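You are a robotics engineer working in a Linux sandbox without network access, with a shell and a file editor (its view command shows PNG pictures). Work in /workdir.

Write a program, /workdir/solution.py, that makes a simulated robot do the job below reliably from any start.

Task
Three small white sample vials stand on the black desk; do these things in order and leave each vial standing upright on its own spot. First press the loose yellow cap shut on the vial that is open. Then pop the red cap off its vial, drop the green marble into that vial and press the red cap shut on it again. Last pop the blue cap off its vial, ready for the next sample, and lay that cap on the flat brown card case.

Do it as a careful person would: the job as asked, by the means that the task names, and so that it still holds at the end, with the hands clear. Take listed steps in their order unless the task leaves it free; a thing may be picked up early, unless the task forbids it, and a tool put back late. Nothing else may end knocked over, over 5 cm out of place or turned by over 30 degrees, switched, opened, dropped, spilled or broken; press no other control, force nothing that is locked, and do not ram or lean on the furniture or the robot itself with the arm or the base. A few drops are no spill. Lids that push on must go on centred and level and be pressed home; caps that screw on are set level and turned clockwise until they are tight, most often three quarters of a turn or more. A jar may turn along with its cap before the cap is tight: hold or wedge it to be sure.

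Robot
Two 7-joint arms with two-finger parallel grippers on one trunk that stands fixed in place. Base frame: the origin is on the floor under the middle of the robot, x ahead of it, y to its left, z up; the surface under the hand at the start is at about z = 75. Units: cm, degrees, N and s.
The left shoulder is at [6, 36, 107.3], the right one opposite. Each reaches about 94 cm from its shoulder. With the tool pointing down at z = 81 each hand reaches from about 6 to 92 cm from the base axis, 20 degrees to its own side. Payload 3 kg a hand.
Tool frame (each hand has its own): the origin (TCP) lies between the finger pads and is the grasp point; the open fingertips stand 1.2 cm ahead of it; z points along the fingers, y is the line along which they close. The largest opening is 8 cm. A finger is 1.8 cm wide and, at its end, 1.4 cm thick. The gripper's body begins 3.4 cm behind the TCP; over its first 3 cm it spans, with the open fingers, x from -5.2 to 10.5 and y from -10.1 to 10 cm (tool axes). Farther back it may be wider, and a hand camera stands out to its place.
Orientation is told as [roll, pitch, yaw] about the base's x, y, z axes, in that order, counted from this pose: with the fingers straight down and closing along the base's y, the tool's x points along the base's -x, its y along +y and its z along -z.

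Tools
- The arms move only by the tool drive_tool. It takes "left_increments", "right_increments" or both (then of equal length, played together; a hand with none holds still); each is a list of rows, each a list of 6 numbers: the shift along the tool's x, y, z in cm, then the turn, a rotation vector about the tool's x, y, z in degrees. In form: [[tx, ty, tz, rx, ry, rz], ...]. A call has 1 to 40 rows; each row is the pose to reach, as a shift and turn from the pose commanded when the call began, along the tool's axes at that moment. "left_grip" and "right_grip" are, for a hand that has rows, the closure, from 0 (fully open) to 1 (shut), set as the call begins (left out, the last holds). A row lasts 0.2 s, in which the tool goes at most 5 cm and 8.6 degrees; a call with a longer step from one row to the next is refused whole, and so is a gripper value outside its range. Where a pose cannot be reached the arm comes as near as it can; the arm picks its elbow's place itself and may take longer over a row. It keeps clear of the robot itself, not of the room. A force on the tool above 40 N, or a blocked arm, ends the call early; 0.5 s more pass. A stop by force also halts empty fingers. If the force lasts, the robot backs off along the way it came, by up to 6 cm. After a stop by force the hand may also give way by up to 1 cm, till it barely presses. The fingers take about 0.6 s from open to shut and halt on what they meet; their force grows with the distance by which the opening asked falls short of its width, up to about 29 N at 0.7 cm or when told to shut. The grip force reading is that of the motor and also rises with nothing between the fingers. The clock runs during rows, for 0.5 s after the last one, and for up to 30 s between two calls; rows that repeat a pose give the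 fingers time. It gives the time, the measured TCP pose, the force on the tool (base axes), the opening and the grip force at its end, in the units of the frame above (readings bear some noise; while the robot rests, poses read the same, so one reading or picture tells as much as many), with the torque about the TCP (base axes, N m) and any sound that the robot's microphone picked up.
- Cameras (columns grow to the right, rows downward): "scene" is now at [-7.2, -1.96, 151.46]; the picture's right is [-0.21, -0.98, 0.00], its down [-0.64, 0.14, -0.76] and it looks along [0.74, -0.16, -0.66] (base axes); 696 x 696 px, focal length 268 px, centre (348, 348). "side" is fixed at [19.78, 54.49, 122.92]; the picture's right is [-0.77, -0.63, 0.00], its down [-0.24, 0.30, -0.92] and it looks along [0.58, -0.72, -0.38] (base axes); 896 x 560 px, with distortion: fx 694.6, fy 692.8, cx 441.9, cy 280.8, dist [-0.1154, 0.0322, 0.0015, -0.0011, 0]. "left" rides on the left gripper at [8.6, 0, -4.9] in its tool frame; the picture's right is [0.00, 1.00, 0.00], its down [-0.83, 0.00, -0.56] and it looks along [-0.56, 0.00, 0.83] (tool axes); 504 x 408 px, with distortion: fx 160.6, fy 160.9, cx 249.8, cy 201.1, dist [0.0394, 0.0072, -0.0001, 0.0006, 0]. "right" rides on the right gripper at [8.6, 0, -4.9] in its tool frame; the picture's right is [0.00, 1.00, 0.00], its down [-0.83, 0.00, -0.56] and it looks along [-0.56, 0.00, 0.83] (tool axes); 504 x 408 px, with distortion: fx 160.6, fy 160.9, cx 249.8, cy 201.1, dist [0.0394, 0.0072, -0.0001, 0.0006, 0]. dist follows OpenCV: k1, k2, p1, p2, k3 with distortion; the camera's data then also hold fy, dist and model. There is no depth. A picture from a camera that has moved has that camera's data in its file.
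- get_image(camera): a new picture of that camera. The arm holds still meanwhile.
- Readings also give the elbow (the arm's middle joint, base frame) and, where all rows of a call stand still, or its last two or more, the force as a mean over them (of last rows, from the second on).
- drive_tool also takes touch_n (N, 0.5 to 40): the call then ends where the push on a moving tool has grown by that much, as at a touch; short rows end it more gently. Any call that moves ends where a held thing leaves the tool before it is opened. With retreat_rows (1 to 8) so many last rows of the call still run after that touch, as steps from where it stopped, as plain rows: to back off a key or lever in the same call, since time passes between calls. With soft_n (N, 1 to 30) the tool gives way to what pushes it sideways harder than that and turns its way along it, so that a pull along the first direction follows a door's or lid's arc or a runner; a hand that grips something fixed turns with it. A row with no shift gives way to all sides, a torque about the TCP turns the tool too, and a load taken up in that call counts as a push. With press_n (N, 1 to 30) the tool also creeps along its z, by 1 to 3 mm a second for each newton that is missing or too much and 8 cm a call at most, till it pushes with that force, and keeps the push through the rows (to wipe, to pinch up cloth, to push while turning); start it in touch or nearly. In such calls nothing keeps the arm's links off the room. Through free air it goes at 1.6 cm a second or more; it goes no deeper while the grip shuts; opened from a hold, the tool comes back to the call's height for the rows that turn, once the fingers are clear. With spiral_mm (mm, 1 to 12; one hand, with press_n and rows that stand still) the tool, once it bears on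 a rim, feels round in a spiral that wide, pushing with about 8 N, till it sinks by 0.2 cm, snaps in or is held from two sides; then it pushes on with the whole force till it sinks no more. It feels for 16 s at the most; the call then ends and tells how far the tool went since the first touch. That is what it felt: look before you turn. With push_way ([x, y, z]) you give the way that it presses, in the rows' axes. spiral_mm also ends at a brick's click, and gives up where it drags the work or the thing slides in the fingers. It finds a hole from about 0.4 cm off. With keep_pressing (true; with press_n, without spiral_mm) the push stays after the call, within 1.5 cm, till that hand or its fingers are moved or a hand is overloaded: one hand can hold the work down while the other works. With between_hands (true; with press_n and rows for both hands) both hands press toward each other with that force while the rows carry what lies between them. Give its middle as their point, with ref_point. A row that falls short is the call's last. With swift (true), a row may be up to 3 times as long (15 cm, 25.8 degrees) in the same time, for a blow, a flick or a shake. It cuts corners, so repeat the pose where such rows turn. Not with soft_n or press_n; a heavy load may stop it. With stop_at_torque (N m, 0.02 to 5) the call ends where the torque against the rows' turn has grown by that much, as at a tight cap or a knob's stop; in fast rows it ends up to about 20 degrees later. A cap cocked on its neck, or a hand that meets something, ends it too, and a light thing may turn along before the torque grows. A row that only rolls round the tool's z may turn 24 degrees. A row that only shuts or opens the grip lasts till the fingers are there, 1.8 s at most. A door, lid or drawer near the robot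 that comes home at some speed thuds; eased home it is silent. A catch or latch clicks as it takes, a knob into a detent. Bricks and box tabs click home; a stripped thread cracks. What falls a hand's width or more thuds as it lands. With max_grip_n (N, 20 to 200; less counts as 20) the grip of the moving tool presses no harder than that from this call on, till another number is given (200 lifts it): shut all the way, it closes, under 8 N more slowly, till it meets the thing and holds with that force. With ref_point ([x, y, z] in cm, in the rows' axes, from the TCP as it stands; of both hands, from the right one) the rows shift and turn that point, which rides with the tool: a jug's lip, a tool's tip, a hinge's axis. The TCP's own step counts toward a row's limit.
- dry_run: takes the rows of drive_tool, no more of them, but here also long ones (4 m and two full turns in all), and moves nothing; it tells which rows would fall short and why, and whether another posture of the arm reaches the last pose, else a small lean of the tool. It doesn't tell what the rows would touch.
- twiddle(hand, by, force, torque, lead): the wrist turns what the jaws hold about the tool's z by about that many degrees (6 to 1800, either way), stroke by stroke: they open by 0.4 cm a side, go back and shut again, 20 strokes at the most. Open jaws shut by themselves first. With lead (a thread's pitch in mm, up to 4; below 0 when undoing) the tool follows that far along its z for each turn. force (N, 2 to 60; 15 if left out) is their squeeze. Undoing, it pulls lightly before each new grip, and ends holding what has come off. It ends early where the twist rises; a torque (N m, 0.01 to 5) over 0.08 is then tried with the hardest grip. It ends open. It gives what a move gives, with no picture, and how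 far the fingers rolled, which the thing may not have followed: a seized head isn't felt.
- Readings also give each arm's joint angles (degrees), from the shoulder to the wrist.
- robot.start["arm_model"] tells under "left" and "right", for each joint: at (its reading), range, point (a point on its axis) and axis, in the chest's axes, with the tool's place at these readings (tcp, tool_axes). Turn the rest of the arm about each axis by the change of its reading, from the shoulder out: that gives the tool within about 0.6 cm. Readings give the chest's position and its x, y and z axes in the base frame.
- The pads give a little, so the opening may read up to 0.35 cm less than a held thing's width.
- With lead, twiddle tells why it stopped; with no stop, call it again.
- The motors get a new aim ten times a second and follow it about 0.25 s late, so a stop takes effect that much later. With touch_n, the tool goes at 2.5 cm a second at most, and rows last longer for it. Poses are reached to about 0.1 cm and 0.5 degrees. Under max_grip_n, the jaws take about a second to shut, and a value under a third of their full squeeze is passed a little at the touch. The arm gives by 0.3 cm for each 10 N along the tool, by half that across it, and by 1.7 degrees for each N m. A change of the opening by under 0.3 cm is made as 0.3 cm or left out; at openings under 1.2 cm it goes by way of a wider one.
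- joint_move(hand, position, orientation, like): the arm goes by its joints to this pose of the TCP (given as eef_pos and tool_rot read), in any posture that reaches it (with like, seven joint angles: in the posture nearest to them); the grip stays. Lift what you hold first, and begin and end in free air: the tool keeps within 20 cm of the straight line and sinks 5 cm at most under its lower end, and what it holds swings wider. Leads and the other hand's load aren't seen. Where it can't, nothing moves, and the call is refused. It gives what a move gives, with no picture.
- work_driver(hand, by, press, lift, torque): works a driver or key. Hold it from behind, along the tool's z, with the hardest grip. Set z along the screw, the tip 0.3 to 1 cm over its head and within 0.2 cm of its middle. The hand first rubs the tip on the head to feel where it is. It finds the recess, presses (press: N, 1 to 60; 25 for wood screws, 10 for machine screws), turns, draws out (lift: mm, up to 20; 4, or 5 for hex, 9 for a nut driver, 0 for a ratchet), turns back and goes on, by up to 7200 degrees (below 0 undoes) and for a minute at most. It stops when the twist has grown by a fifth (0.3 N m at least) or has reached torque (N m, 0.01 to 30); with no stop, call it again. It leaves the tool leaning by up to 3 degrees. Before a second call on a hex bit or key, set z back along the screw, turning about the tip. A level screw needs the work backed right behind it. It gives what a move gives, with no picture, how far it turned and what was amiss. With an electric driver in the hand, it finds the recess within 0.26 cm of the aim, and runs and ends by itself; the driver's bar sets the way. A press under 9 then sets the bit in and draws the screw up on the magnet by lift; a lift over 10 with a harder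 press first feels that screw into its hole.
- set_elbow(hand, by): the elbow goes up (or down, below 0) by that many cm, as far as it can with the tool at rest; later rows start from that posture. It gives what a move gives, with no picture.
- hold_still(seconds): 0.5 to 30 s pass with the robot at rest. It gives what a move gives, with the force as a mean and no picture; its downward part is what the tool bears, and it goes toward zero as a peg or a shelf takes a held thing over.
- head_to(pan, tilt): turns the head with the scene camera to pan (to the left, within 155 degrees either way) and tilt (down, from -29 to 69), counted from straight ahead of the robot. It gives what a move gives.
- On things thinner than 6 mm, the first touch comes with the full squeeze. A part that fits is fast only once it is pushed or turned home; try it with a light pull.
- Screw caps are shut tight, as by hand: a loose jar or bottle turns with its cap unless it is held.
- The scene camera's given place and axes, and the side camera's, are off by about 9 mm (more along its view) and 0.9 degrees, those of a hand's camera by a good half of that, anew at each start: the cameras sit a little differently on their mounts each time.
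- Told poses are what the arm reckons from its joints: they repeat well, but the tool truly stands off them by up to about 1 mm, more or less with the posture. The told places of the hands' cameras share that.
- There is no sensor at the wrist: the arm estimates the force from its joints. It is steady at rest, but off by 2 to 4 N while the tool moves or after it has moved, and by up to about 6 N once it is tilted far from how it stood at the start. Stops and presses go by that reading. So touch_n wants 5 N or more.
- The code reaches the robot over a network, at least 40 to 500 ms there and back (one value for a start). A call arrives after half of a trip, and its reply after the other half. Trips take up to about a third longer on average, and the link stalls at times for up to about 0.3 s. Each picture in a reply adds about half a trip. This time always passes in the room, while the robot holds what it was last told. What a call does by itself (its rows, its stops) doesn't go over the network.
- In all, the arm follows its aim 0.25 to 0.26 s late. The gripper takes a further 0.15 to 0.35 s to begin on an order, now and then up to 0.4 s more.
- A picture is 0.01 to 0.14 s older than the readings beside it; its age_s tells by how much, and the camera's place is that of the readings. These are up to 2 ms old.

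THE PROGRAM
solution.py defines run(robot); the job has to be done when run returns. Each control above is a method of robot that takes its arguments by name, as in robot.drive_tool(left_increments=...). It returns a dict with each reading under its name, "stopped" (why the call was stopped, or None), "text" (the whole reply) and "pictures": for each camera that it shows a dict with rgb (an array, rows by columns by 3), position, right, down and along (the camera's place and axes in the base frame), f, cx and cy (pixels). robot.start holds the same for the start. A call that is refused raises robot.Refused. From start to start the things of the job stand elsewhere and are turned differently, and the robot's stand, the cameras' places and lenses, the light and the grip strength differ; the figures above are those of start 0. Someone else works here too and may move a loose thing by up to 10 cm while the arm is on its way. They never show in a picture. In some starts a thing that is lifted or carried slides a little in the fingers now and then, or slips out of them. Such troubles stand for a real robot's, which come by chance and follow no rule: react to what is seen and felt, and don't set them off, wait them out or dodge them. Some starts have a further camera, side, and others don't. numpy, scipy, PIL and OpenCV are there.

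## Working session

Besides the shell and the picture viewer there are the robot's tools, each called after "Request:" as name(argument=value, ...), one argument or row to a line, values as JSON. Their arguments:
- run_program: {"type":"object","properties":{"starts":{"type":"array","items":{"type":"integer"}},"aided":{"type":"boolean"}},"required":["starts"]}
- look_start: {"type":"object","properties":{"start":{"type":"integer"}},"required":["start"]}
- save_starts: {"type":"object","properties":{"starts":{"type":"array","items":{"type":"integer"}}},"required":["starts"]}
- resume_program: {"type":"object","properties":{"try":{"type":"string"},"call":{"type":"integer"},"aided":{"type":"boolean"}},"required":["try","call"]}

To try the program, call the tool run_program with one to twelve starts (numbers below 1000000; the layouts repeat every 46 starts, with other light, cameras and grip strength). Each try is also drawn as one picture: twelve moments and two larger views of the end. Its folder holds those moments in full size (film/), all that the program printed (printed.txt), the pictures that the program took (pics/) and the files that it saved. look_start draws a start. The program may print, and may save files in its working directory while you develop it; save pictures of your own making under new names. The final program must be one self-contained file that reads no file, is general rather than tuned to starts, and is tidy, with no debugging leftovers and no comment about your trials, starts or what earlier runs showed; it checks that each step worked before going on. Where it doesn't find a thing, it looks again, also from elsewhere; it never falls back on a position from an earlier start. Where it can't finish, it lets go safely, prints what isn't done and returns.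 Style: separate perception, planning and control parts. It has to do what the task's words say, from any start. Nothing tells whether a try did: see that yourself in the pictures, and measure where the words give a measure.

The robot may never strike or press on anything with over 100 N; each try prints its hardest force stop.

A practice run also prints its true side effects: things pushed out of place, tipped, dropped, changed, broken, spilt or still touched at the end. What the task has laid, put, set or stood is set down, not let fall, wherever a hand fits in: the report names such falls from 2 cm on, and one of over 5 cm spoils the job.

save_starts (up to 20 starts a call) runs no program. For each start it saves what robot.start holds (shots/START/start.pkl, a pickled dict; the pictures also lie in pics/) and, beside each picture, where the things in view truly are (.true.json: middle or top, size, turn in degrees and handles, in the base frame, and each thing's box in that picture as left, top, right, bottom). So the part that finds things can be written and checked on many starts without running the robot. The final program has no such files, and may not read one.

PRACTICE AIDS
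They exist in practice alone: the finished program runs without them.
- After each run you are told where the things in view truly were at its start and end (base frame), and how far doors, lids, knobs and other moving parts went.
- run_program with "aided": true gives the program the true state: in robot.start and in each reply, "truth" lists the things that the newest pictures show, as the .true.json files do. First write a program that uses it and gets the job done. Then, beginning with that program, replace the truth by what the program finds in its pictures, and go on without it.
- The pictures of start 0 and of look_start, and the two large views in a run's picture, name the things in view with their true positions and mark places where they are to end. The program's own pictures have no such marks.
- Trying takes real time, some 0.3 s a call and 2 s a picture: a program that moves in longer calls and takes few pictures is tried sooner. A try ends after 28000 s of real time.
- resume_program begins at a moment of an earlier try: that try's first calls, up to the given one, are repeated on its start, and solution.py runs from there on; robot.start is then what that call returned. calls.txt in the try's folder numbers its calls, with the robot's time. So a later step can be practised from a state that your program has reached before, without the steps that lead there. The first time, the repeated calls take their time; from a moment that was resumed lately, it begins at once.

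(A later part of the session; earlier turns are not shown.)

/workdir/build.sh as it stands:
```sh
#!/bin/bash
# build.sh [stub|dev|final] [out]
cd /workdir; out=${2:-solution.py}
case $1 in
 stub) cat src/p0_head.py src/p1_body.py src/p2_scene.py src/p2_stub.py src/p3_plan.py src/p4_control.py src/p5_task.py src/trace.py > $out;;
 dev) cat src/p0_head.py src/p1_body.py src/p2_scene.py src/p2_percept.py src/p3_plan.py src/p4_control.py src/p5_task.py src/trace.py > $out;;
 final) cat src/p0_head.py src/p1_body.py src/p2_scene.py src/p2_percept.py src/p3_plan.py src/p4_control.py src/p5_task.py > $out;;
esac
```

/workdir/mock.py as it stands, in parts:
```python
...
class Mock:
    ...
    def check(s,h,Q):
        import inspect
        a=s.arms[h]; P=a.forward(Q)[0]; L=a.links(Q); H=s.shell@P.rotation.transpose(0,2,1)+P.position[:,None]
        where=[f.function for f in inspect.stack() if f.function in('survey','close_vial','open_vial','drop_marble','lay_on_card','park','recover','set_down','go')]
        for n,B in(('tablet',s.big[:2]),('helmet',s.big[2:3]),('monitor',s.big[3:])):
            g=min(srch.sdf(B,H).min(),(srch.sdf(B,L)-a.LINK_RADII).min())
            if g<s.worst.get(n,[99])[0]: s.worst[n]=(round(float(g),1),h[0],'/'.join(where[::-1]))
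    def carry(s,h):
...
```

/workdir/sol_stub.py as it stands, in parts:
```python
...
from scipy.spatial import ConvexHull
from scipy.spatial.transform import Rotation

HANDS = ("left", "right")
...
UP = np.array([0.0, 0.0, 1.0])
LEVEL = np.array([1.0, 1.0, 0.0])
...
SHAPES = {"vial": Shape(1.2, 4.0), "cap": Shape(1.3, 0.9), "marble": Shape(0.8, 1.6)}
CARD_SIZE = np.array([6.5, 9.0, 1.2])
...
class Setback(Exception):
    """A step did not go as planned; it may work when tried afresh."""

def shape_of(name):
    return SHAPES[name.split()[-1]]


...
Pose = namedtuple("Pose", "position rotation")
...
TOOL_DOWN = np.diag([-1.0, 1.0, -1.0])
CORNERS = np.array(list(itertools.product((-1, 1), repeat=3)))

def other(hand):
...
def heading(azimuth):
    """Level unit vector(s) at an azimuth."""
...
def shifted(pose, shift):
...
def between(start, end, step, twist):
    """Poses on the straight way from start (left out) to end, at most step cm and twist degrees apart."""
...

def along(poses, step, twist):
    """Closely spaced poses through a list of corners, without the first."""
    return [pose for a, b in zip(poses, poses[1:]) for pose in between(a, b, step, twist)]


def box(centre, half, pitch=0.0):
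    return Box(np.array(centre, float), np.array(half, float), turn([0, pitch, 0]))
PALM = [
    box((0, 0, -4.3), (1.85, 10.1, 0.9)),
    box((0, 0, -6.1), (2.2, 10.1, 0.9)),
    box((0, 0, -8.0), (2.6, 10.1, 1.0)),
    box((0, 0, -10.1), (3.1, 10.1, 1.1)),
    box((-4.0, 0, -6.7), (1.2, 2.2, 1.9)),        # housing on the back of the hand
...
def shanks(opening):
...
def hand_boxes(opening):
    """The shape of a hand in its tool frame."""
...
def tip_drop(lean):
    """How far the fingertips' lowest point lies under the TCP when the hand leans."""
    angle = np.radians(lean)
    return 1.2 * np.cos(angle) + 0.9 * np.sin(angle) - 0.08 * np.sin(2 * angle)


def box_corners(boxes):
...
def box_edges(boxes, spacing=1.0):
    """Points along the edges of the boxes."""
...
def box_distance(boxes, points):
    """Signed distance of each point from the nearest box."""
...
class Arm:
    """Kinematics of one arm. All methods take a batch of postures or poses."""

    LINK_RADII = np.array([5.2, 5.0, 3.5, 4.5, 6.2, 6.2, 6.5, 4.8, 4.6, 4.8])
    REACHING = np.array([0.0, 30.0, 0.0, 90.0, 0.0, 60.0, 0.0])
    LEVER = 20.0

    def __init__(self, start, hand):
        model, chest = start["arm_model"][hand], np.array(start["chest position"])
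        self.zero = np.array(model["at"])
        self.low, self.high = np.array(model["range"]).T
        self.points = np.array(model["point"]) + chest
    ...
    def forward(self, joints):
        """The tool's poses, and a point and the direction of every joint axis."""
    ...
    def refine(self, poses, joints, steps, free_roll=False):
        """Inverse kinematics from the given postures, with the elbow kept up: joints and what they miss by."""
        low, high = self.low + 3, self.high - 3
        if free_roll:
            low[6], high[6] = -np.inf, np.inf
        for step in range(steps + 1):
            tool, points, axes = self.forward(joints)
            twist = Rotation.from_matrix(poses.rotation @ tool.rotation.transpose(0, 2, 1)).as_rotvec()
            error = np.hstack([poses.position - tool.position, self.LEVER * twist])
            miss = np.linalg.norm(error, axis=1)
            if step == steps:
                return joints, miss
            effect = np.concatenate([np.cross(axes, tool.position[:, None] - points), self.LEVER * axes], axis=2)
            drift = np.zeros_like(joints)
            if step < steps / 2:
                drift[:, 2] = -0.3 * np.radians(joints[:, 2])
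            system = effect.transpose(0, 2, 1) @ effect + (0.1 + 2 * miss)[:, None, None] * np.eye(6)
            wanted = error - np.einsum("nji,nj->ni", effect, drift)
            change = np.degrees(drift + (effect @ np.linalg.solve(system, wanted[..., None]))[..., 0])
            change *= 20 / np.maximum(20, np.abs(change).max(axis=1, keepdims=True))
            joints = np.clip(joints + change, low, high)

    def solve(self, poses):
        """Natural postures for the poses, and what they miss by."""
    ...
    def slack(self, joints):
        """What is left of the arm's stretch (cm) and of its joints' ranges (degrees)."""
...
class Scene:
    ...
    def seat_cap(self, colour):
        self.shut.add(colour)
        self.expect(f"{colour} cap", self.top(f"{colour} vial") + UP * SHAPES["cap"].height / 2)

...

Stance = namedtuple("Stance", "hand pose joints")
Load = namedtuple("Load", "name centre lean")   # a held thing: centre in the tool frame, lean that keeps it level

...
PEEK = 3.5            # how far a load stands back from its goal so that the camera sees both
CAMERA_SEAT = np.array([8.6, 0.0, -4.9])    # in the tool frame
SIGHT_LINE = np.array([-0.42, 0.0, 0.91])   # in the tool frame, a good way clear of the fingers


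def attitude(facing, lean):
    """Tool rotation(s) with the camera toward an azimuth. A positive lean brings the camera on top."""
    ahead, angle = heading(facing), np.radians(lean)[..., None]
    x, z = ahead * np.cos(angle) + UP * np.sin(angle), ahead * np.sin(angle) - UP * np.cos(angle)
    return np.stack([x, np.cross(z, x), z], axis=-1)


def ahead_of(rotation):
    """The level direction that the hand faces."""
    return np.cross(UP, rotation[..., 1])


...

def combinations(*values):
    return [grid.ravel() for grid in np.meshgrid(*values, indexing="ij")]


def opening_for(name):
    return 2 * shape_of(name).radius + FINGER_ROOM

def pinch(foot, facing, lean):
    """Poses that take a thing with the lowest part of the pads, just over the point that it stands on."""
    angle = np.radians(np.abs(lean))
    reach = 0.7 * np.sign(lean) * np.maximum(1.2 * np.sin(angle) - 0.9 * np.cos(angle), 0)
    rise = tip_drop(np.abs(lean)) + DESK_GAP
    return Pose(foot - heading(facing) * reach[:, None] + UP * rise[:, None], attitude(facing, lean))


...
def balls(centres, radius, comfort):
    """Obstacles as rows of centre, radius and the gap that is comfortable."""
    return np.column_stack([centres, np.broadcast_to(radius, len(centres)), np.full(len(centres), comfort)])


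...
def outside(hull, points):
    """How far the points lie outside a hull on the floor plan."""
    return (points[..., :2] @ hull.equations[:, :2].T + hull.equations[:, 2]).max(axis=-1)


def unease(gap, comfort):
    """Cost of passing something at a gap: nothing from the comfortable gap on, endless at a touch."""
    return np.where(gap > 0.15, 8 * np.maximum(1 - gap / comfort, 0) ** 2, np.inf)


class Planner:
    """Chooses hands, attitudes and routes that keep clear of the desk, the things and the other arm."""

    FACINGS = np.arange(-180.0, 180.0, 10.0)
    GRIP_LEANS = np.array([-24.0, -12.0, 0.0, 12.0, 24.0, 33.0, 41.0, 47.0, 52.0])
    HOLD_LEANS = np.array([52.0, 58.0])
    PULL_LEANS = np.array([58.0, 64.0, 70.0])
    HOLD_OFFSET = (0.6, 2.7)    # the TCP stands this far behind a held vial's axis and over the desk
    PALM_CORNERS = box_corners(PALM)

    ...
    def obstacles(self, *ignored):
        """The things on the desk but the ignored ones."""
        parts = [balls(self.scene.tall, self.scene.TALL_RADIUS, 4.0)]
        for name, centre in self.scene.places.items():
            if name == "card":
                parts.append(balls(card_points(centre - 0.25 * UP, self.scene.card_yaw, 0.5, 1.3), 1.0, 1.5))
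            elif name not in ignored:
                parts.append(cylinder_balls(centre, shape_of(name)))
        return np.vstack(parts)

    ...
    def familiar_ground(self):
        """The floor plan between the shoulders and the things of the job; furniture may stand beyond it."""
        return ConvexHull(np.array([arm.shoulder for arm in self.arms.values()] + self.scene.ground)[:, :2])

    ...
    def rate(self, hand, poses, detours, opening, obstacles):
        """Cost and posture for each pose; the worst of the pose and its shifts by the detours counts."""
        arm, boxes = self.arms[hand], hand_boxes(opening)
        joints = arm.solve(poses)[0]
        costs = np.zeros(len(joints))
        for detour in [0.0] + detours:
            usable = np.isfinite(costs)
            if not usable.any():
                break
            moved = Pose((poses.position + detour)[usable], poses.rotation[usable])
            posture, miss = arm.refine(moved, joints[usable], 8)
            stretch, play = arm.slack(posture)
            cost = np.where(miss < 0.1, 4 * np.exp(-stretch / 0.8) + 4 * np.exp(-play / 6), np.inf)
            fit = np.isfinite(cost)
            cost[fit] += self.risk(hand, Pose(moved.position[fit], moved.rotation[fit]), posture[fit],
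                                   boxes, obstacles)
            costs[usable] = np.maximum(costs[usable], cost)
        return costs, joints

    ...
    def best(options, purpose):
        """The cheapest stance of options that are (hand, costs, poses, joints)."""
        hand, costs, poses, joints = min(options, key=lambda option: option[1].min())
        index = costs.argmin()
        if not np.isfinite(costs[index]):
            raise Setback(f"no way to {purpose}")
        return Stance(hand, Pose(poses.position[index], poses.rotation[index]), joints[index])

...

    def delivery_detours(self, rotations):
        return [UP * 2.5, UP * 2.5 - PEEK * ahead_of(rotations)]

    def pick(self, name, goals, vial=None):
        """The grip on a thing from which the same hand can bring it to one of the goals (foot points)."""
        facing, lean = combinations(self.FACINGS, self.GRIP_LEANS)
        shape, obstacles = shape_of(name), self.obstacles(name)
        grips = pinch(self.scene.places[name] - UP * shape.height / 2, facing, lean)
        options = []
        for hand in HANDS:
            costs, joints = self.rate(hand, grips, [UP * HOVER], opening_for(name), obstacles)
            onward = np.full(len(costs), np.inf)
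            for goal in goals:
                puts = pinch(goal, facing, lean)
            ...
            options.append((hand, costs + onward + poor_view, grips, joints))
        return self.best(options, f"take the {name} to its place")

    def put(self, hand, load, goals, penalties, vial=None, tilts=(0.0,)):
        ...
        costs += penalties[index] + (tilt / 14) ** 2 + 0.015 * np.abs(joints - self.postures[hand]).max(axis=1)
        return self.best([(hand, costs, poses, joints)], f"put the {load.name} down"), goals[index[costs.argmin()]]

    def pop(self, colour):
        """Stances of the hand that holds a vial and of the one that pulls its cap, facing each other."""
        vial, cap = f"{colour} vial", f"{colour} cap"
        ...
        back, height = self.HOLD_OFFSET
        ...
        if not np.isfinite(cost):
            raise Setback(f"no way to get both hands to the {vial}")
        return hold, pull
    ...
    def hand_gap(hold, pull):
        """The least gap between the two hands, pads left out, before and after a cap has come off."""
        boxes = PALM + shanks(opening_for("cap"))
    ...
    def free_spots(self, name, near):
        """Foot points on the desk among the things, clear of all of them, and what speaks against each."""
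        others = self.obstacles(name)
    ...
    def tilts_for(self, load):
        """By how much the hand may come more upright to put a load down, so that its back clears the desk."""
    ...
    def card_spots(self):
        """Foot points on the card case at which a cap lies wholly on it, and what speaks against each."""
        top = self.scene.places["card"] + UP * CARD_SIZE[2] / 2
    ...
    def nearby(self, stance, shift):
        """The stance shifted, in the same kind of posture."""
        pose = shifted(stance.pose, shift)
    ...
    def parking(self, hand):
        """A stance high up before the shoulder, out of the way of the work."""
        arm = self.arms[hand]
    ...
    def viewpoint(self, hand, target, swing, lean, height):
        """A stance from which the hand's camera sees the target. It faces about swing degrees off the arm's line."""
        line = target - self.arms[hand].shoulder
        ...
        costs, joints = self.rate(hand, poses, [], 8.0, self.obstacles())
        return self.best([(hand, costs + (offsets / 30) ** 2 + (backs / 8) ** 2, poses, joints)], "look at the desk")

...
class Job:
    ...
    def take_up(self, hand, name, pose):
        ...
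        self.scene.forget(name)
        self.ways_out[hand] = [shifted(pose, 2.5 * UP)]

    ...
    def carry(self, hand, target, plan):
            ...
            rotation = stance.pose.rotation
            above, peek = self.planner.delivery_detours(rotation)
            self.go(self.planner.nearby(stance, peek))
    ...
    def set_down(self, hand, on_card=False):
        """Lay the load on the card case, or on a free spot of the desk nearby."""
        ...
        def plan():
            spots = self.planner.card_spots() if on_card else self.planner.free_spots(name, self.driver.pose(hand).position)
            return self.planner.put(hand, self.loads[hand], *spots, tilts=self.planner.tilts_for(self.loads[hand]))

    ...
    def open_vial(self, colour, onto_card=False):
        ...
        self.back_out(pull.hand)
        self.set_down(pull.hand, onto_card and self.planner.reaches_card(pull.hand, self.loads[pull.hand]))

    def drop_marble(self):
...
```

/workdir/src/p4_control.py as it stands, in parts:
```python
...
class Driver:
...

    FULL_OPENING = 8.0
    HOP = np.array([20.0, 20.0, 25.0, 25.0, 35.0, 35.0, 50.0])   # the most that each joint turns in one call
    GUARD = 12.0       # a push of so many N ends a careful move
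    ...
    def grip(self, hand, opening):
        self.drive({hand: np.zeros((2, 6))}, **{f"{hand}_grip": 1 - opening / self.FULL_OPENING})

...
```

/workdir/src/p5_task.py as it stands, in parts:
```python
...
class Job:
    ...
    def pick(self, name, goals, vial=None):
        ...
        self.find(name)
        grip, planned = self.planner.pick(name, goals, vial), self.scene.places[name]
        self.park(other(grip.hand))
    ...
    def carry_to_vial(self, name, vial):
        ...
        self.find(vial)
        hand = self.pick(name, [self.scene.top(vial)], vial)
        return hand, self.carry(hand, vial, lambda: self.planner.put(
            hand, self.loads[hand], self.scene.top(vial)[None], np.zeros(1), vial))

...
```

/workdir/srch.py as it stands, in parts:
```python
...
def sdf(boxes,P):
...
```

```bash
cd /workdir; cat > src/p3_plan.py <<'E'
# ======================================================================================
# Planning
# ======================================================================================

Stance = namedtuple("Stance", "hand pose joints")
Load = namedtuple("Load", "name centre lean")   # a held thing: centre in the tool frame, lean that keeps it level

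FINGER_ROOM = 2.0     # by how much the open fingers are wider than what they take
TIP_GAP = 0.12        # between the fingertips and what a thing stands on
HOVER = 6.5           # height over a grip from which the hand comes down
LIFT = 2.5            # height over its seat at which a load is carried off and brought in
PEEK = 3.5            # how far a load stands back from its goal so that the camera sees both
BACK_OFF = 5.0        # distance from which the hand that holds a vial slides in


def attitude(facing, lean):
    """Tool rotation(s) with the camera toward an azimuth. A positive lean brings the camera on top."""
    ahead, angle = heading(facing), np.radians(lean)[..., None]
    x, z = ahead * np.cos(angle) + UP * np.sin(angle), ahead * np.sin(angle) - UP * np.cos(angle)
    return np.stack([x, np.cross(z, x), z], axis=-1)


def ahead_of(rotation):
    """The level direction that the hand faces."""
    return np.cross(UP, rotation[..., 1])


def lean_of(rotation):
    return np.degrees(np.arcsin(rotation[..., 2, 0]))


def opening_for(name):
    return 2 * shape_of(name).radius + FINGER_ROOM


def pinch(foot, facing, lean, outreach=0.0):
    """Poses that take a thing with the lowest part of the pads, just over the point that it stands on."""
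    angle = np.radians(np.abs(lean))
    reach = 0.7 * np.sign(lean) * np.maximum(1.2 * np.sin(angle) - 0.9 * np.cos(angle), 0) + outreach
    rise = tip_drop(lean) + TIP_GAP
    return Pose(foot - heading(facing) * reach[:, None] + UP * rise[:, None], attitude(facing, lean))


def resting_pose(load, foot, rotation):
    """The tool pose(s) at which the load, or else the fingers, just touch down with the load over the foot point."""
    shape, lean, offset = shape_of(load.name), lean_of(rotation), rotation @ load.centre
    tilt = np.radians(np.abs(lean - load.lean)) * (load.name != "marble")
    rise = np.maximum(shape.height / 2 * np.cos(tilt) + shape.radius * np.sin(tilt) - offset[..., 2], tip_drop(lean))
    return Pose(foot - offset * LEVEL + np.multiply.outer(rise, UP), rotation)


def delivery_detours(rotation):
    """Shifts from where a load touches down: to right above it, and to where it stands back from there."""
    return [UP * LIFT, UP * LIFT - PEEK * ahead_of(rotation)]


def balls(centres, radius, comfort):
    """Obstacles as rows of centre, radius and the gap that is comfortable."""
    return np.column_stack([centres, np.broadcast_to(radius, len(centres)), np.full(len(centres), comfort)])


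def cylinder_balls(centre, shape):
    core = min(shape.radius, shape.height / 2)
    axis = centre + np.outer(np.linspace(-1, 1, 4) * (shape.height / 2 - core), UP)
    rim = centre + UP * (shape.height / 2 - 0.2) + heading(np.arange(0, 360, 45)) * (shape.radius - 0.2)
    return np.vstack([balls(axis, core, 2.0), balls(rim, 0.3, 2.0)])


def card_points(centre, yaw, inset, spacing):
    """A grid of points over the card case, at the height of the given centre."""
    ticks = [np.linspace(-half, half, 2 * int(np.ceil(half / spacing)) + 1) for half in CARD_SIZE[:2] / 2 - inset]
    across, lengthwise = combinations(*ticks)
    return centre + np.outer(across, heading(yaw)) + np.outer(lengthwise, heading(yaw + 90))


def outside(hull, points):
    """How far the points lie outside a hull on the floor plan."""
    return (points[..., :2] @ hull.equations[:, :2].T + hull.equations[:, 2]).max(axis=-1)


def unease(gap, comfort):
    """Cost of passing something at a gap: nothing from the comfortable gap on, endless at a touch."""
    return np.where(gap > 0.2, 2 * np.maximum(comfort / np.maximum(gap, 0.2) - 1, 0) ** 2, np.inf)


def tilt_cost(tilt):
    return np.where(np.abs(tilt) < 32, (tilt / 16) ** 2, np.inf)


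class Planner:
    """Chooses hands, attitudes and routes that keep clear of the desk, the things and the other arm."""

    SWINGS = np.concatenate([np.arange(-12.0, 13.0, 3.0), np.arange(18.0, 343.0, 12.0)])
    GRIP_LEANS = np.array([-24.0, -12.0, 0.0, 12.0, 24.0, 33.0, 40.0, 46.0, 51.0])
    HOLD_LEANS = np.array([52.0, 58.0])
    PULL_LEANS = np.array([58.0, 64.0, 70.0])
    HOLD_OFFSET = (0.6, 2.7)    # the TCP stands this far behind a held vial's axis and over the desk
    PALM_CORNERS = box_corners(PALM)

    def __init__(self, arms, scene, postures):
        self.arms, self.scene, self.postures = arms, scene, postures

    # ---- what is in the way ----

    def obstacles(self, *ignored):
        """The things on the desk but the ignored ones."""
        parts = [balls(self.scene.tall, self.scene.TALL_RADIUS, 3.5)]
        for name, centre in self.scene.places.items():
            if name == "card":
                parts.append(balls(card_points(centre - 0.25 * UP, self.scene.card_yaw, 0.5, 1.3), 1.0, 1.0))
            elif name not in ignored:
                parts.append(cylinder_balls(centre, shape_of(name)))
        return np.vstack(parts)

    def arm_balls(self, hand):
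        arm, joints = self.arms[hand], self.postures[hand]
        pose = arm.pose(joints)
        shell = box_edges(hand_boxes(4.0), 2.5) @ pose.rotation.T + pose.position
        return np.vstack([balls(shell, 0.5, 2.0), balls(arm.links(joints[None])[0], arm.LINK_RADII, 2.0)])

    def outline(self, hand, joints):
        """Points that span the floor plan of the palm, then of the wrist, then of the rest of the arm."""
        arm = self.arms[hand]
        poses = arm.forward(joints)[0]
        rims = arm.links(joints)[:, :, None] + arm.LINK_RADII[:, None, None] * heading(np.arange(0, 360, 45))
        return (self.PALM_CORNERS @ poses.rotation.transpose(0, 2, 1) + poses.position[:, None],
                rims[:, :2].reshape(len(joints), -1, 3), rims[:, 2:].reshape(len(joints), -1, 3))

    def known_ground(self, *more):
        """The floor plan between the shoulders and the things of the job; furniture may stand beyond it."""
        return ConvexHull(np.vstack([[arm.shoulder for arm in self.arms.values()], self.scene.ground, *more])[:, :2])

    def risk(self, hand, joints, poses, boxes, obstacles, caution=1.0):
        """Cost of each posture from its nearness to the obstacles and to the desk."""
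        arm = self.arms[hand]
        links = arm.links(joints)
        centres, radii, comfort = obstacles[:, :3], obstacles[:, 3], obstacles[:, 4] * caution
        gaps = np.min([cdist(links[:, k], centres) - radius for k, radius in enumerate(arm.LINK_RADII)], axis=0)
        near = np.nonzero(cdist(poses.position, centres) < 20 + radii + comfort)
        local = np.einsum("nji,nj->ni", poses.rotation[near[0]], centres[near[1]] - poses.position[near[0]])
        gaps[near] = np.minimum(gaps[near], box_distance(boxes, local))
        palm_height = (poses.rotation[:, 2] @ self.PALM_CORNERS.T).min(axis=1) + poses.position[:, 2]
        wrist_height = (links[..., 2] - arm.LINK_RADII).min(axis=1)
        return (unease(gaps - radii, comfort).max(axis=1, initial=0)
                + unease(palm_height - self.scene.floor, 0.9 * caution)
                + unease(wrist_height - self.scene.floor, 1.2 * caution))

    def rate(self, hand, poses, detours, opening, obstacles):
        """Cost and posture for each pose; the worst of the pose and its shifts by the detours counts."""
        arm, boxes, ground = self.arms[hand], hand_boxes(opening), self.known_ground()
        joints, miss = arm.solve(poses)
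        costs = np.where(miss < 0.3, 0.0, np.inf)
        for detour in [0.0] + detours:
            usable = np.isfinite(costs)
            if not usable.any():
                break
            moved = Pose((poses.position + detour)[usable], poses.rotation[usable])
            posture, miss = arm.refine(moved, joints[usable], 8)
            stretch, play = arm.slack(posture)
            strain = np.where(miss < 0.1, 6 * np.exp(-stretch / 0.6) + 4 * np.exp(-play / 6), np.inf)
            exposure = sum(0.4 * np.maximum(outside(ground, part).max(axis=1) - 4, 0)
                           for part in self.outline(hand, posture)[:2])
            costs[usable] = np.maximum(costs[usable],
                                       strain + exposure + self.risk(hand, posture, moved, boxes, obstacles))
        return costs, joints

    def bearing(self, hand, point):
        """The azimuth of a point from the hand's shoulder."""
        line = point - self.arms[hand].shoulder
        return np.degrees(np.arctan2(line[..., 1], line[..., 0]))

    @staticmethod
    def stance(hand, poses, joints, index):
        return Stance(hand, Pose(poses.position[index], poses.rotation[index]), joints[index])

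    @staticmethod
    def cheapest(options, purpose):
        """The plan of the cheapest of the options, which are (cost, plan)."""
        cost, plan = min(options, key=lambda option: option[0])
        if not np.isfinite(cost):
            raise Setback(f"no way to {purpose}")
        return plan

    # ---- grips ----

    def pick(self, name, goals, vial=None):
        """The grip on a thing from which the same hand can bring it to one of the goals (foot points)."""
        swing, lean, outreach = combinations(self.SWINGS, self.GRIP_LEANS, [0.0, 0.3] if name == "marble" else [0.0])
        foot = self.scene.places[name] - UP * shape_of(name).height / 2
        tilt = lean[:, None] - lean
        tilting = np.where(tilt == 0, 0, np.inf) if vial and name != "marble" else tilt_cost(tilt)
        poor_view = ((lean - 38) / 35) ** 2
        options = []
        for hand in HANDS:
            grips = pinch(foot, self.bearing(hand, foot) + swing, lean, outreach)
            costs, joints = self.rate(hand, grips, [UP * HOVER], opening_for(name), self.obstacles(name))
            onward = np.inf
            for goal in goals:
                puts = pinch(goal, self.bearing(hand, goal) + swing, lean, outreach)
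                put_costs, put_joints = self.rate(hand, puts, delivery_detours(puts.rotation), opening_for(name),
                                                  self.obstacles(name, vial))
                turning = 0.015 * cdist(joints, put_joints, "chebyshev")
                onward = np.minimum(onward, (put_costs + tilting + turning).min(axis=1))
            costs += onward + poor_view + 3 * outreach
            options.append((costs.min(), self.stance(hand, grips, joints, costs.argmin())))
        return self.cheapest(options, f"take the {name} to its place")

    def put(self, hand, load, goals, penalties, vial=None):
        """The stance that brings a load down on one of the goals, and that goal. A cap stays level for a vial."""
        leans = [load.lean]
        if not vial or load.name == "marble":
            leans += [lean for lean in self.GRIP_LEANS if 3 < abs(lean - load.lean) < 32]
        index, swing, lean = combinations(np.arange(len(goals)), self.SWINGS, leans)
        poses = resting_pose(load, goals[index], attitude(self.bearing(hand, goals[index]) + swing, lean))
        costs, joints = self.rate(hand, poses, delivery_detours(poses.rotation), opening_for(load.name),
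                                  self.obstacles(load.name, vial))
        costs += penalties[index] + tilt_cost(lean - load.lean) + 0.015 * np.abs(joints - self.postures[hand]).max(axis=1)
        best = costs.argmin()
        return self.cheapest([(costs[best], (self.stance(hand, poses, joints, best), goals[index[best]]))],
                             f"put the {load.name} down")

    def pop(self, colour):
        """Stances of the hand that holds a vial and of the one that pulls its cap, facing each other."""
        vial, cap = f"{colour} vial", f"{colour} cap"
        mouth, obstacles = self.scene.top(vial), self.obstacles(vial, cap)
        hold_facing, hold_lean = combinations(np.arange(-180.0, 180.0, 5.0), self.HOLD_LEANS)
        pull_facing, pull_lean = combinations(np.arange(-180.0, 180.0, 5.0), self.PULL_LEANS)
        back, height = self.HOLD_OFFSET
        holds = Pose(mouth - back * heading(hold_facing) + (height - SHAPES["vial"].height) * UP,
                     attitude(hold_facing, hold_lean))
        pulls = pinch(mouth, pull_facing, pull_lean)
        skew = np.abs((pull_facing - hold_facing[:, None]) % 360 - 180)
        crowding, gaps = np.full(skew.shape, np.inf), {}
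        for i, j in zip(*np.nonzero(skew <= 40)):
            key = (hold_lean[i], pull_lean[j], skew[i, j])
            if key not in gaps:
                gaps[key] = self.hand_gap(Pose(holds.position[i], holds.rotation[i]),
                                          Pose(pulls.position[j], pulls.rotation[j]))
            crowding[i, j] = unease(gaps[key], 2.0)
        retreat, options = -BACK_OFF * heading(hold_facing), []
        for holder, puller in (HANDS, HANDS[::-1]):
            hold_costs, hold_joints = self.rate(holder, holds, [retreat / 2, retreat, retreat + UP * HOVER],
                                                opening_for(vial), obstacles)
            pull_costs, pull_joints = self.rate(puller, pulls, [UP * HOVER], opening_for(cap), obstacles)
            costs = hold_costs[:, None] + pull_costs + crowding
            i, j = np.unravel_index(costs.argmin(), costs.shape)
            options.append((costs[i, j], (self.stance(holder, holds, hold_joints, i),
                                          self.stance(puller, pulls, pull_joints, j))))
        return self.cheapest(options, f"get both hands to the {vial}")

    @staticmethod
    def hand_gap(hold, pull):
        """The least gap between the two hands, pads left out, before and after a cap has come off."""
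        boxes = PALM + shanks(opening_for("cap"))
        shell = box_edges(boxes)
        return min(box_distance(boxes, (shell @ a.rotation.T + a.position - b.position) @ b.rotation).min()
                   for raised in (pull, shifted(pull, UP * 1.5)) for a, b in ((hold, raised), (raised, hold)))

    # ---- places to put a thing ----

    def free_spots(self, near):
        """Foot points on the desk among the things, clear of all of them, and what speaks against each."""
        others, things = self.obstacles(), ConvexHull(np.array(self.scene.ground)[:, :2])
        east, north = combinations(*[np.arange(-16.0, 16.1, 2.0)] * 2)
        spots = np.column_stack([near[0] + east, near[1] + north, np.full(len(east), self.scene.desk)])
        room = (cdist(spots[:, :2], others[:, :2]) - others[:, 3]).min(axis=1)
        penalties = unease(room - 2.0, 2.5) + unease(1.0 - outside(things, spots), 1.5) + np.hypot(east, north) / 6
        keep = np.argsort(penalties)[:16]
        return spots[keep], penalties[keep]

    def card_spots(self):
        """Foot points on the card case at which a cap lies wholly on it, and what speaks against each."""
        top = self.scene.places["card"] + UP * CARD_SIZE[2] / 2
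        spots = card_points(top, self.scene.card_yaw, SHAPES["cap"].radius + 0.4, 1.6)
        return spots, np.linalg.norm(spots - top, axis=1) ** 2 / 3

    # ---- free motion ----

    def nearby(self, stance, shift):
        """The stance shifted, in the same kind of posture."""
        pose = shifted(stance.pose, shift)
        joints = self.arms[stance.hand].refine(Pose(pose.position[None], pose.rotation[None]), stance.joints[None], 12)
        return Stance(stance.hand, pose, joints[0][0])

    def parking(self, hand):
        """A stance high up before the shoulder, out of the way of the work."""
        arm = self.arms[hand]
        position = arm.shoulder + [38.0, 5.0 * arm.inward, 2.0]
        joints = arm.solve(Pose(position[None], TOOL_DOWN[None]))[0][0]
        joints[6] = np.clip(self.postures[hand][6], arm.low[6] + 10, arm.high[6] - 10)
        return Stance(hand, arm.pose(joints), joints)

    def viewpoint(self, hand, target, swing, lean, height):
        """A stance from which the hand's camera sees the target. It faces about swing degrees off the arm's line."""
        offsets, backs = combinations(np.arange(-45.0, 46.0, 15.0), np.arange(0.0, 21.0, 4.0))
        bearing = self.bearing(hand, target)
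        rotations = attitude(bearing + swing + offsets, np.full(len(offsets), lean))
        sight = rotations @ SIGHT_LINE
        eyes = target + sight * (height / sight[:, 2:]) - np.outer(backs, heading(bearing))
        poses = Pose(eyes - rotations @ CAMERA_SEAT, rotations)
        costs, joints = self.rate(hand, poses, [], 8.0, self.obstacles())
        costs += (offsets / 30) ** 2 + (backs / 8) ** 2
        return self.cheapest([(costs.min(), self.stance(hand, poses, joints, costs.argmin()))], "look at the desk")

    def route(self, goal, opening, load=None):
        """Postures to pass on the way to a stance, with the joints turning evenly from one to the next.

        The arm keeps off the obstacles, and within the floor plan that its two end postures span.
        """
        hand, arm, here = goal.hand, self.arms[goal.hand], self.postures[goal.hand]
        boxes = hand_boxes(opening) + ([box(load.centre, [shape_of(load.name).radius] * 3)] if load else [])
        obstacles = np.vstack([self.obstacles(), self.arm_balls(other(hand))])
        ground = self.known_ground(*np.concatenate(self.outline(hand, np.array([here, goal.joints])), axis=1))

        def leg_cost(start, end):
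            count = int(np.ceil(np.abs(end - start).max() / 3))
            if count == 0:
                return 0.0
            joints = start + np.outer(np.arange(0.5, count) / count, end - start)
            beyond = np.maximum(outside(ground, np.concatenate(self.outline(hand, joints), axis=1)).max(axis=1), 0)
            risk = self.risk(hand, joints, arm.forward(joints)[0], boxes, obstacles, caution=1.6)
            return np.sum(0.3 + risk + 2 * beyond ** 2)

        def lifts(stance):
            homeward = -heading(self.bearing(hand, stance.pose.position))
            raised = [self.nearby(stance, UP * up + homeward * back).joints
                      for up, back in ((4, 0), (4, 7), (10, 4), (18, 8), (20, 18), (28, 12))]
            return [(joints, leg_cost(stance.joints, joints)) for joints in [stance.joints] + raised]

        pairs = itertools.product(lifts(Stance(hand, arm.pose(here), here)), lifts(goal))
        return self.cheapest([(first + leg_cost(leave, arrive) + last, [leave, arrive, goal.joints])
                              for (leave, first), (arrive, last) in pairs], f"move the {hand} hand")


E
python - <<'E'
s=open('/workdir/src/p0_head.py').read()
s=s.replace("from scipy.spatial.transform","from scipy.spatial.distance import cdist\nfrom scipy.spatial.transform")
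s=s.replace('''def shape_of(name):''','''def combinations(*values):
    """One array for each list of values; together they run through all combinations."""
    return [grid.ravel() for grid in np.meshgrid(*values, indexing="ij")]


def shape_of(name):''')
open('/workdir/src/p0_head.py','w').write(s)
s=open('/workdir/src/p1_body.py').read()
s=s.replace("angle = np.radians(lean)\n    return 1.2","angle = np.radians(np.abs(lean))\n    return 1.2").replace("[5.2, 5.0, 3.5,","[5.2, 5.3, 3.5,")
s=s.replace('''def along(poses, step, twist):
    """Closely spaced poses through a list of corners, without the first."""
    return [pose for a, b in zip(poses, poses[1:]) for pose in between(a, b, step, twist)]


''','')
s=s.replace('''CORNERS = np.array''','''CAMERA_SEAT = np.array([8.6, 0.0, -4.9])    # in the tool frame
SIGHT_LINE = np.array([-0.42, 0.0, 0.91])   # a direction in the tool frame that the camera sees well
CORNERS = np.array''',1)
open('/workdir/src/p1_body.py','w').write(s)
s=open('/workdir/src/p5_task.py').read()
s=s.replace("self.planner.delivery_detours","delivery_detours").replace("2.5 * UP","LIFT * UP")
s=s.replace("self.planner.free_spots(name, self.driver","self.planner.free_spots(self.driver").replace(", *spots, tilts=self.planner.tilts_for(self.loads[hand]))",", *spots)")
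s=s.replace('''        self.set_down(pull.hand, onto_card and self.planner.reaches_card(pull.hand, self.loads[pull.hand]))
''','''        self.set_down(pull.hand, onto_card and self.reaches_card(pull.hand))

    def reaches_card(self, hand):
        try:
            self.planner.put(hand, self.loads[hand], *self.planner.card_spots())
        except Setback:
            return False
        return True
''')
open('/workdir/src/p5_task.py','w').write(s)
s=open('/workdir/mock.py').read()
s=s.replace("            g=min(srch.sdf(B,H).min(),(srch.sdf(B,L)-a.LINK_RADII).min())","            f=(lambda X:np.linalg.norm(X-B[0][0]+[0,0,5.4],axis=-1)-12.2) if n=='helmet' else (lambda X:srch.sdf(B,X))\n            g=min(f(H).min(),(f(L)-a.LINK_RADII).min())")
open('/workdir/mock.py','w').write(s)
E
cat > mocks.sh <<'E'
#!/bin/bash
cd /workdir; ./build.sh stub sol_stub.py; a=(); b=(); i=0
for n in "$@"; do if (( i++ % 2 )); then b+=($n); else a+=($n); fi; done
export OMP_NUM_THREADS=1 OPENBLAS_NUM_THREADS=1
python mock.py sol_stub "${a[@]}" > /tmp/m1 2>&1 &  python mock.py sol_stub "${b[@]}" > /tmp/m2 2>&1; wait; cat /tmp/m1 /tmp/m2 | uniq -c | cut -c7- | grep -v "job is done"
E
chmod +x mocks.sh; time ./mocks.sh 0 1 3 4 8 9 10 12 13 14 19 24 27 28
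```

```text
1 --- 0 marble [89.2 16.4 75.8] card [86.1 -0.8 75.6]
1 pick r(-44,24); put r(-78,24); pop l(-80,58) r(85,64); put r(-38,33); pick l(29,46); put l(45,46); pick l(40,24); put l(57,24); pop l(-45,58) r(120,64); put r(-6,40); put r(-6,40)
1 calls 267 robot time 328.6 cpu 16
1     {'tablet': (3.2, 'r', 'close_vial'), 'helmet': (1.8, 'l', 'open_vial'), 'monitor': (2.9, 'r', 'open_vial/set_down/go')} []
1 --- 3 marble [89.8  6.8 75.8] card [78.9  0.3 75.6]
1 pick r(-46,24); put r(-79,24); pop l(-85,58) r(85,64); put r(-68,40); pick l(-16,46); put l(-6,33); pick r(-68,40); put r(-21,40); pop l(-45,58) r(120,64); put r(-16,33); put r(-16,33)
1 calls 269 robot time 333.6 cpu 18
1     {'tablet': (3.4, 'r', 'close_vial'), 'helmet': (1.1, 'l', 'open_vial'), 'monitor': (2.9, 'r', 'open_vial/set_down/go')} []
1 --- 8 marble [84.9 15.8 75.8] card [ 67.5 -19.5  75.6]
1 pick r(-106,24); put r(-115,24); pop l(-95,58) r(75,64); put r(39,40); pick l(28,46); put l(42,46); pick l(-18,24); put l(-6,24); pop l(-45,58) r(120,64); put r(-99,33); put r(-99,33)
1 calls 260 robot time 316.1 cpu 17
1     {'tablet': (2.9, 'r', 'open_vial/set_down/go'), 'helmet': (1.0, 'l', 'open_vial'), 'monitor': (2.8, 'r', 'open_vial/go')} []
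1 --- 10 marble [89.4  9.1 75.8] card [80.8  6.  75.6]
1 pick l(-98,33); put l(-114,33); pop l(-85,58) r(85,64); put r(111,40); pick l(-15,40); put l(35,40); pick l(138,12); put l(119,12); pop l(-45,58) r(120,64); put r(-0,33); put r(-0,33)
1 calls 273 robot time 335.5 cpu 17
1     {'tablet': (3.4, 'r', 'drop_marble/park/go'), 'helmet': (1.1, 'l', 'open_vial'), 'monitor': (2.8, 'r', 'open_vial/go')} []
1 --- 13 marble [88.  -0.9 75.8] card [75.9 -2.8 75.6]
1 pick r(-106,24); put r(-103,24); pop l(-85,58) r(85,64); put r(-104,33); pick r(17,40); put r(24,33); pick r(-104,24); put r(99,24); pop l(-45,58) r(120,64); put r(-29,33); put r(-29,33)
1 calls 253 robot time 309.1 cpu 17
1     {'tablet': (-0.8, 'r', 'drop_marble'), 'helmet': (1.1, 'l', 'open_vial'), 'monitor': (2.9, 'r', 'open_vial/set_down/go')} []
1 --- 19 marble [79.2 -9.  75.8] card [91.4 10.3 75.6]
6 Setback: no way to take the blue cap to its place.
1 Not done: lay the blue cap on the card case; take the hands clear.
1 pick l(-102,33); put l(-106,33); pop l(-85,58) r(85,64); put r(83,51); pick r(-46,40); put r(-21,40); pick l(18,12); put l(30,12); pop l(-45,58) r(120,64); put r(-79,40)
1 calls 264 robot time 327.5 cpu 20
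1     {'tablet': (3.9, 'r', 'open_vial/go'), 'helmet': (1.1, 'l', 'open_vial'), 'monitor': (2.9, 'r', 'open_vial/set_down/go')} []
1 --- 27 marble [74.5 20.1 75.8] card [82.   3.3 75.6]
1 pick l(-98,33); put l(-114,33); pop l(-55,58) r(100,64); put r(111,40); pick l(-127,-12); put l(-133,-12); pick l(54,12); put l(59,12); pop l(-45,58) r(120,64); put r(-15,33); put r(-15,33)
1 calls 269 robot time 329.7 cpu 17
1     {'tablet': (3.5, 'r', 'drop_marble/park/go'), 'helmet': (7.2, 'l', 'open_vial'), 'monitor': (2.8, 'r', 'open_vial/go')} []
1 --- 1 marble [70.8  0.9 75.8] card [77.6 -4.3 75.6]
1 pick r(-106,24); put r(-103,24); pop l(-90,58) r(75,64); put r(-92,40); pick r(132,33); put r(63,40); pick l(-90,40); put l(54,40); pop l(-45,58) r(120,64); put r(-6,33); put r(-6,33)
1 calls 272 robot time 336.8 cpu 18
1     {'tablet': (1.6, 'r', 'open_vial/set_down/go'), 'helmet': (0.8, 'l', 'open_vial'), 'monitor': (2.8, 'r', 'open_vial/go')} []
1 --- 4 marble [81.   7.7 75.8] card [78.3 -5.9 75.6]
1 pick r(-38,33); put r(-83,33); pop l(-80,58) r(85,64); put r(-96,33); pick l(-3,24); put l(4,24); pick r(-108,24); put r(-25,24); pop l(-45,58) r(120,64); put r(-19,33); put r(-19,33)
1 calls 272 robot time 335.9 cpu 18
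1     {'tablet': (2.5, 'r', 'close_vial'), 'helmet': (1.8, 'l', 'open_vial'), 'monitor': (2.9, 'r', 'open_vial/set_down/go')} []
1 --- 9 marble [77.6 18.7 75.8] card [81.9  6.5 75.6]
1 pick r(-42,24); put r(-75,24); pop l(-80,58) r(85,64); put r(40,40); pick l(52,46); put l(55,46); pick l(40,40); put l(55,40); pop l(-45,58) r(120,64); put r(-12,33); put r(-12,33)
1 calls 258 robot time 311.8 cpu 16
1     {'tablet': (2.9, 'r', 'close_vial'), 'helmet': (1.8, 'l', 'open_vial'), 'monitor': (2.8, 'r', 'open_vial/go')} []
1 --- 12 marble [91.4 11.3 75.8] card [77.8 10.6 75.6]
1 pick r(-46,24); put r(-79,24); pop l(-65,58) r(90,64); put r(39,40); pick l(-16,46); put l(-6,33); pick l(-18,24); put l(-6,24); pop l(-45,58) r(120,64); put r(75,33); put r(75,33)
1 calls 267 robot time 326.7 cpu 16
1     {'tablet': (3.4, 'r', 'close_vial'), 'helmet': (1.5, 'l', 'drop_marble'), 'monitor': (2.8, 'r', 'open_vial/go')} []
1 --- 14 marble [83.1 -3.2 75.8] card [79.2  5.1 75.6]
1 pick r(-100,33); put r(-109,33); pop l(-65,58) r(90,64); put r(32,46); pick r(-7,33); put r(-2,33); pick r(-19,24); put r(-14,24); pop l(-50,58) r(120,64); put r(71,40); put r(71,40)
1 calls 257 robot time 310.9 cpu 16
1     {'tablet': (4.2, 'r', 'open_vial/set_down/go'), 'helmet': (4.8, 'l', 'open_vial'), 'monitor': (2.9, 'r', 'open_vial/set_down/go')} []
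1 --- 24 marble [78.3  5.1 75.8] card [88.8 10.7 75.6]
6 Setback: no way to take the blue cap to its place.
1 Not done: lay the blue cap on the card case; take the hands clear.
1 pick r(-46,24); put r(-79,24); pop l(-90,58) r(75,64); put r(39,40); pick l(31,12); put l(42,12); pick l(-18,24); put l(-6,24); pop l(-45,58) r(120,64); put r(-79,40)
1 calls 264 robot time 320.7 cpu 20
1     {'tablet': (3.4, 'r', 'close_vial'), 'helmet': (0.8, 'l', 'open_vial'), 'monitor': (2.8, 'r', 'open_vial/go')} []
1 --- 28 marble [88.7 12.7 75.8] card [86.   1.  75.6]
1 pick r(-36,33); put r(-81,33); pop l(-90,58) r(75,64); put r(90,33); pick l(-4,40); put l(8,33); pick r(21,24); put r(24,24); pop l(-45,58) r(120,64); put r(-5,40); put r(-5,40)
1 calls 275 robot time 344.3 cpu 17
1     {'tablet': (2.1, 'r', 'close_vial'), 'helmet': (0.8, 'l', 'open_vial'), 'monitor': (2.9, 'r', 'open_vial/set_down/go')} []
real	2m3.229s
user	4m1.476s
sys	0m1.396s
```

```bash
cd /workdir; python - <<'E'
s=open('/workdir/src/p3_plan.py').read()
s=s.replace('''    def rate(self, hand, poses, detours, opening, obstacles):''','''    def rate(self, hand, poses, detours, boxes, obstacles):''')
s=s.replace("arm, boxes, ground = self.arms[hand], hand_boxes(opening), self.known_ground()","arm, ground = self.arms[hand], self.known_ground()")
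s=s.replace('''    def pick(self, name, goals, vial=None):
        """The grip on a thing from which the same hand can bring it to one of the goals (foot points)."""''','''    def rate_delivery(self, hand, poses, name):
        """Cost and posture for each pose at which the named thing touches down."""
        return self.rate(hand, poses, delivery_detours(poses.rotation), PALM + shanks(opening_for(name)),
                         self.obstacles(name))

    def pick(self, name, goals, level):
        """The grip on a thing from which the same hand can bring it, level or not, to one of the goals."""''')
s=s.replace('if vial and name != "marble" else','if level else')
s=s.replace("[UP * HOVER], opening_for(name), self.obstacles(name))","[UP * HOVER], hand_boxes(opening_for(name)), self.obstacles(name))")
s=s.replace('''                puts = pinch(goal, self.bearing(hand, goal) + swing, lean, outreach)
                put_costs, put_joints = self.rate(hand, puts, delivery_detours(puts.rotation), opening_for(name),
                                                  self.obstacles(name, vial))
''','''                puts = pinch(goal, self.bearing(hand, goal) + swing, lean, outreach)
                put_costs, put_joints = self.rate_delivery(hand, puts, name)
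''')
s=s.replace('''    def put(self, hand, load, goals, penalties, vial=None):
        """The stance that brings a load down on one of the goals, and that goal. A cap stays level for a vial."""
        leans = [load.lean]
        if not vial or load.name == "marble":
            leans += [lean for lean in self.GRIP_LEANS if 3 < abs(lean - load.lean) < 32]
''','''    def put(self, hand, load, goals, penalties, level=False):
        """The stance that brings a load down, level or not, on one of the goals (foot points), and that goal."""
        leans = [load.lean] + [lean for lean in self.GRIP_LEANS if 3 < abs(lean - load.lean) < 32 and not level]
''')
s=s.replace('''        costs, joints = self.rate(hand, poses, delivery_detours(poses.rotation), opening_for(load.name),
                                  self.obstacles(load.name, vial))
''','''        costs, joints = self.rate_delivery(hand, poses, load.name)
''')
s=s.replace('''        retreat, options = -BACK_OFF * heading(hold_facing), []
''','''        retreat, boxes, options = -BACK_OFF * heading(hold_facing), hand_boxes(opening_for(cap)), []
''').replace('''retreat + UP * HOVER],
                                                opening_for(vial), obstacles)''','''retreat + UP * HOVER],
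                                                boxes, obstacles)''').replace("[UP * HOVER], opening_for(cap), obstacles)","[UP * HOVER], boxes, obstacles)").replace("[], 8.0, self.obstacles())","[], hand_boxes(FULL_OPENING), self.obstacles())")
open('/workdir/src/p3_plan.py','w').write(s)
s=open('/workdir/src/p4_control.py').read()
s=s.replace("    FULL_OPENING = 8.0\n","").replace("self.FULL_OPENING","FULL_OPENING")
open('/workdir/src/p4_control.py','w').write(s)
s=open('/workdir/src/p1_body.py').read()
s=s.replace("CAMERA_SEAT =","FULL_OPENING = 8.0\nCAMERA_SEAT =",1)
open('/workdir/src/p1_body.py','w').write(s)
s=open('/workdir/src/p5_task.py').read()
s=s.replace("def pick(self, name, goals, vial=None):","def pick(self, name, goals, level=False):").replace("self.planner.pick(name, goals, vial)","self.planner.pick(name, goals, level)")
s=s.replace('''        hand = self.pick(name, [self.scene.top(vial)], vial)
''','''        level = name != "marble"
        hand = self.pick(name, [self.scene.top(vial)], level)
''').replace("np.zeros(1), vial))","np.zeros(1), level))")
open('/workdir/src/p5_task.py','w').write(s)
s=open('/workdir/mock.py').read()
s=s.replace("s.worst[n]=(round(float(g),1),h[0],'/'.join(where[::-1]))","s.worst[n]=(round(float(g),1),h[0],'/'.join(where[::-1]),round(s.t,1))")
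open('/workdir/mock.py','w').write(s)
E
./mocks.sh 13 19 24 7 20 26
```

```text
1 --- 13 marble [88.  -0.9 75.8] card [75.9 -2.8 75.6]
1 pick r(-106,24); put r(-103,24); pop l(-85,58) r(85,64); put r(-104,33); pick r(17,40); put r(24,33); pick r(-104,24); put r(99,24); pop l(-45,58) r(120,64); put r(28,46); put r(28,46)
1 calls 255 robot time 311.6 cpu 17
1     {'tablet': (-0.8, 'r', 'drop_marble', np.float64(176.6)), 'helmet': (1.1, 'l', 'open_vial', np.float64(134.7)), 'monitor': (2.9, 'r', 'open_vial/set_down/go', np.float64(285.6))} []
1 --- 24 marble [78.3  5.1 75.8] card [88.8 10.7 75.6]
1 pick r(-46,24); put r(-79,24); pop l(-90,58) r(75,64); put r(39,40); pick l(31,12); put l(42,12); pick l(-18,24); put l(-6,24); pop l(-45,58) r(120,64); put r(-79,40); pick l(-16,24); put l(13,33)
1 calls 295 robot time 357.8 cpu 17
1     {'tablet': (3.4, 'r', 'close_vial', np.float64(76.6)), 'helmet': (0.8, 'l', 'open_vial', np.float64(125.1)), 'monitor': (2.8, 'r', 'open_vial/go', np.float64(247.5))} []
1 --- 20 marble [67.7  1.5 75.8] card [87.3  7.4 75.6]
1 pick l(-102,33); put l(-106,33); pop l(-85,58) r(85,64); put r(40,40); pick l(-131,24); put l(115,24); pick l(40,40); put l(55,40); pop l(-45,58) r(120,64); put r(-99,40); pick l(-114,33); put l(11,40)
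1 calls 296 robot time 358.7 cpu 18
1     {'tablet': (3.9, 'r', 'open_vial/go', np.float64(247.0)), 'helmet': (1.1, 'l', 'open_vial', np.float64(145.7)), 'monitor': (2.8, 'r', 'open_vial/go', np.float64(247.0))} []
1 --- 19 marble [79.2 -9.  75.8] card [91.4 10.3 75.6]
1 pick l(-102,33); put l(-106,33); pop l(-85,58) r(85,64); put r(83,51); pick r(-46,40); put r(-21,40); pick l(18,12); put l(30,12); pop l(-45,58) r(120,64); put r(-79,40); pick l(-16,24); put l(-5,40)
1 calls 295 robot time 364.4 cpu 18
1     {'tablet': (3.9, 'r', 'open_vial/go', np.float64(255.6)), 'helmet': (1.1, 'l', 'open_vial', np.float64(148.7)), 'monitor': (2.9, 'r', 'open_vial/set_down/go', np.float64(305.5))} []
1 --- 7 marble [71.5 -3.3 75.8] card [87.5  9.1 75.6]
1 pick r(-44,24); put r(-78,24); pop l(-90,58) r(75,64); put r(31,46); pick l(95,0); put l(117,0); pick l(42,40); put l(57,40); pop l(-45,58) r(120,64); put r(23,46); put r(23,46)
1 calls 271 robot time 332.6 cpu 15
1     {'tablet': (3.2, 'r', 'close_vial', np.float64(75.5)), 'helmet': (0.8, 'l', 'open_vial', np.float64(123.9)), 'monitor': (2.9, 'r', 'open_vial/set_down/go', np.float64(294.1))} ['miss 5.1', 'miss 4.7']
1 --- 26 marble [86.4  6.2 75.8] card [96.   2.4 75.6]
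6 Setback: no way to take the blue cap to its place.
1 Not done: lay the blue cap on the card case; take the hands clear.
1 pick r(-38,33); put r(-83,33); pop l(-80,58) r(85,64); put r(55,46); pick l(-2,33); put l(4,33); pick l(3,24); put l(16,24); pop l(-45,58) r(120,64); put r(-82,40)
1 calls 264 robot time 321.3 cpu 18
1     {'tablet': (2.5, 'r', 'close_vial', np.float64(75.6)), 'helmet': (1.8, 'l', 'open_vial', np.float64(142.1)), 'monitor': (2.9, 'r', 'open_vial/set_down/go', np.float64(299.1))} []
```

```bash
cd /workdir; ./build.sh stub
```

```text
(no output)
```

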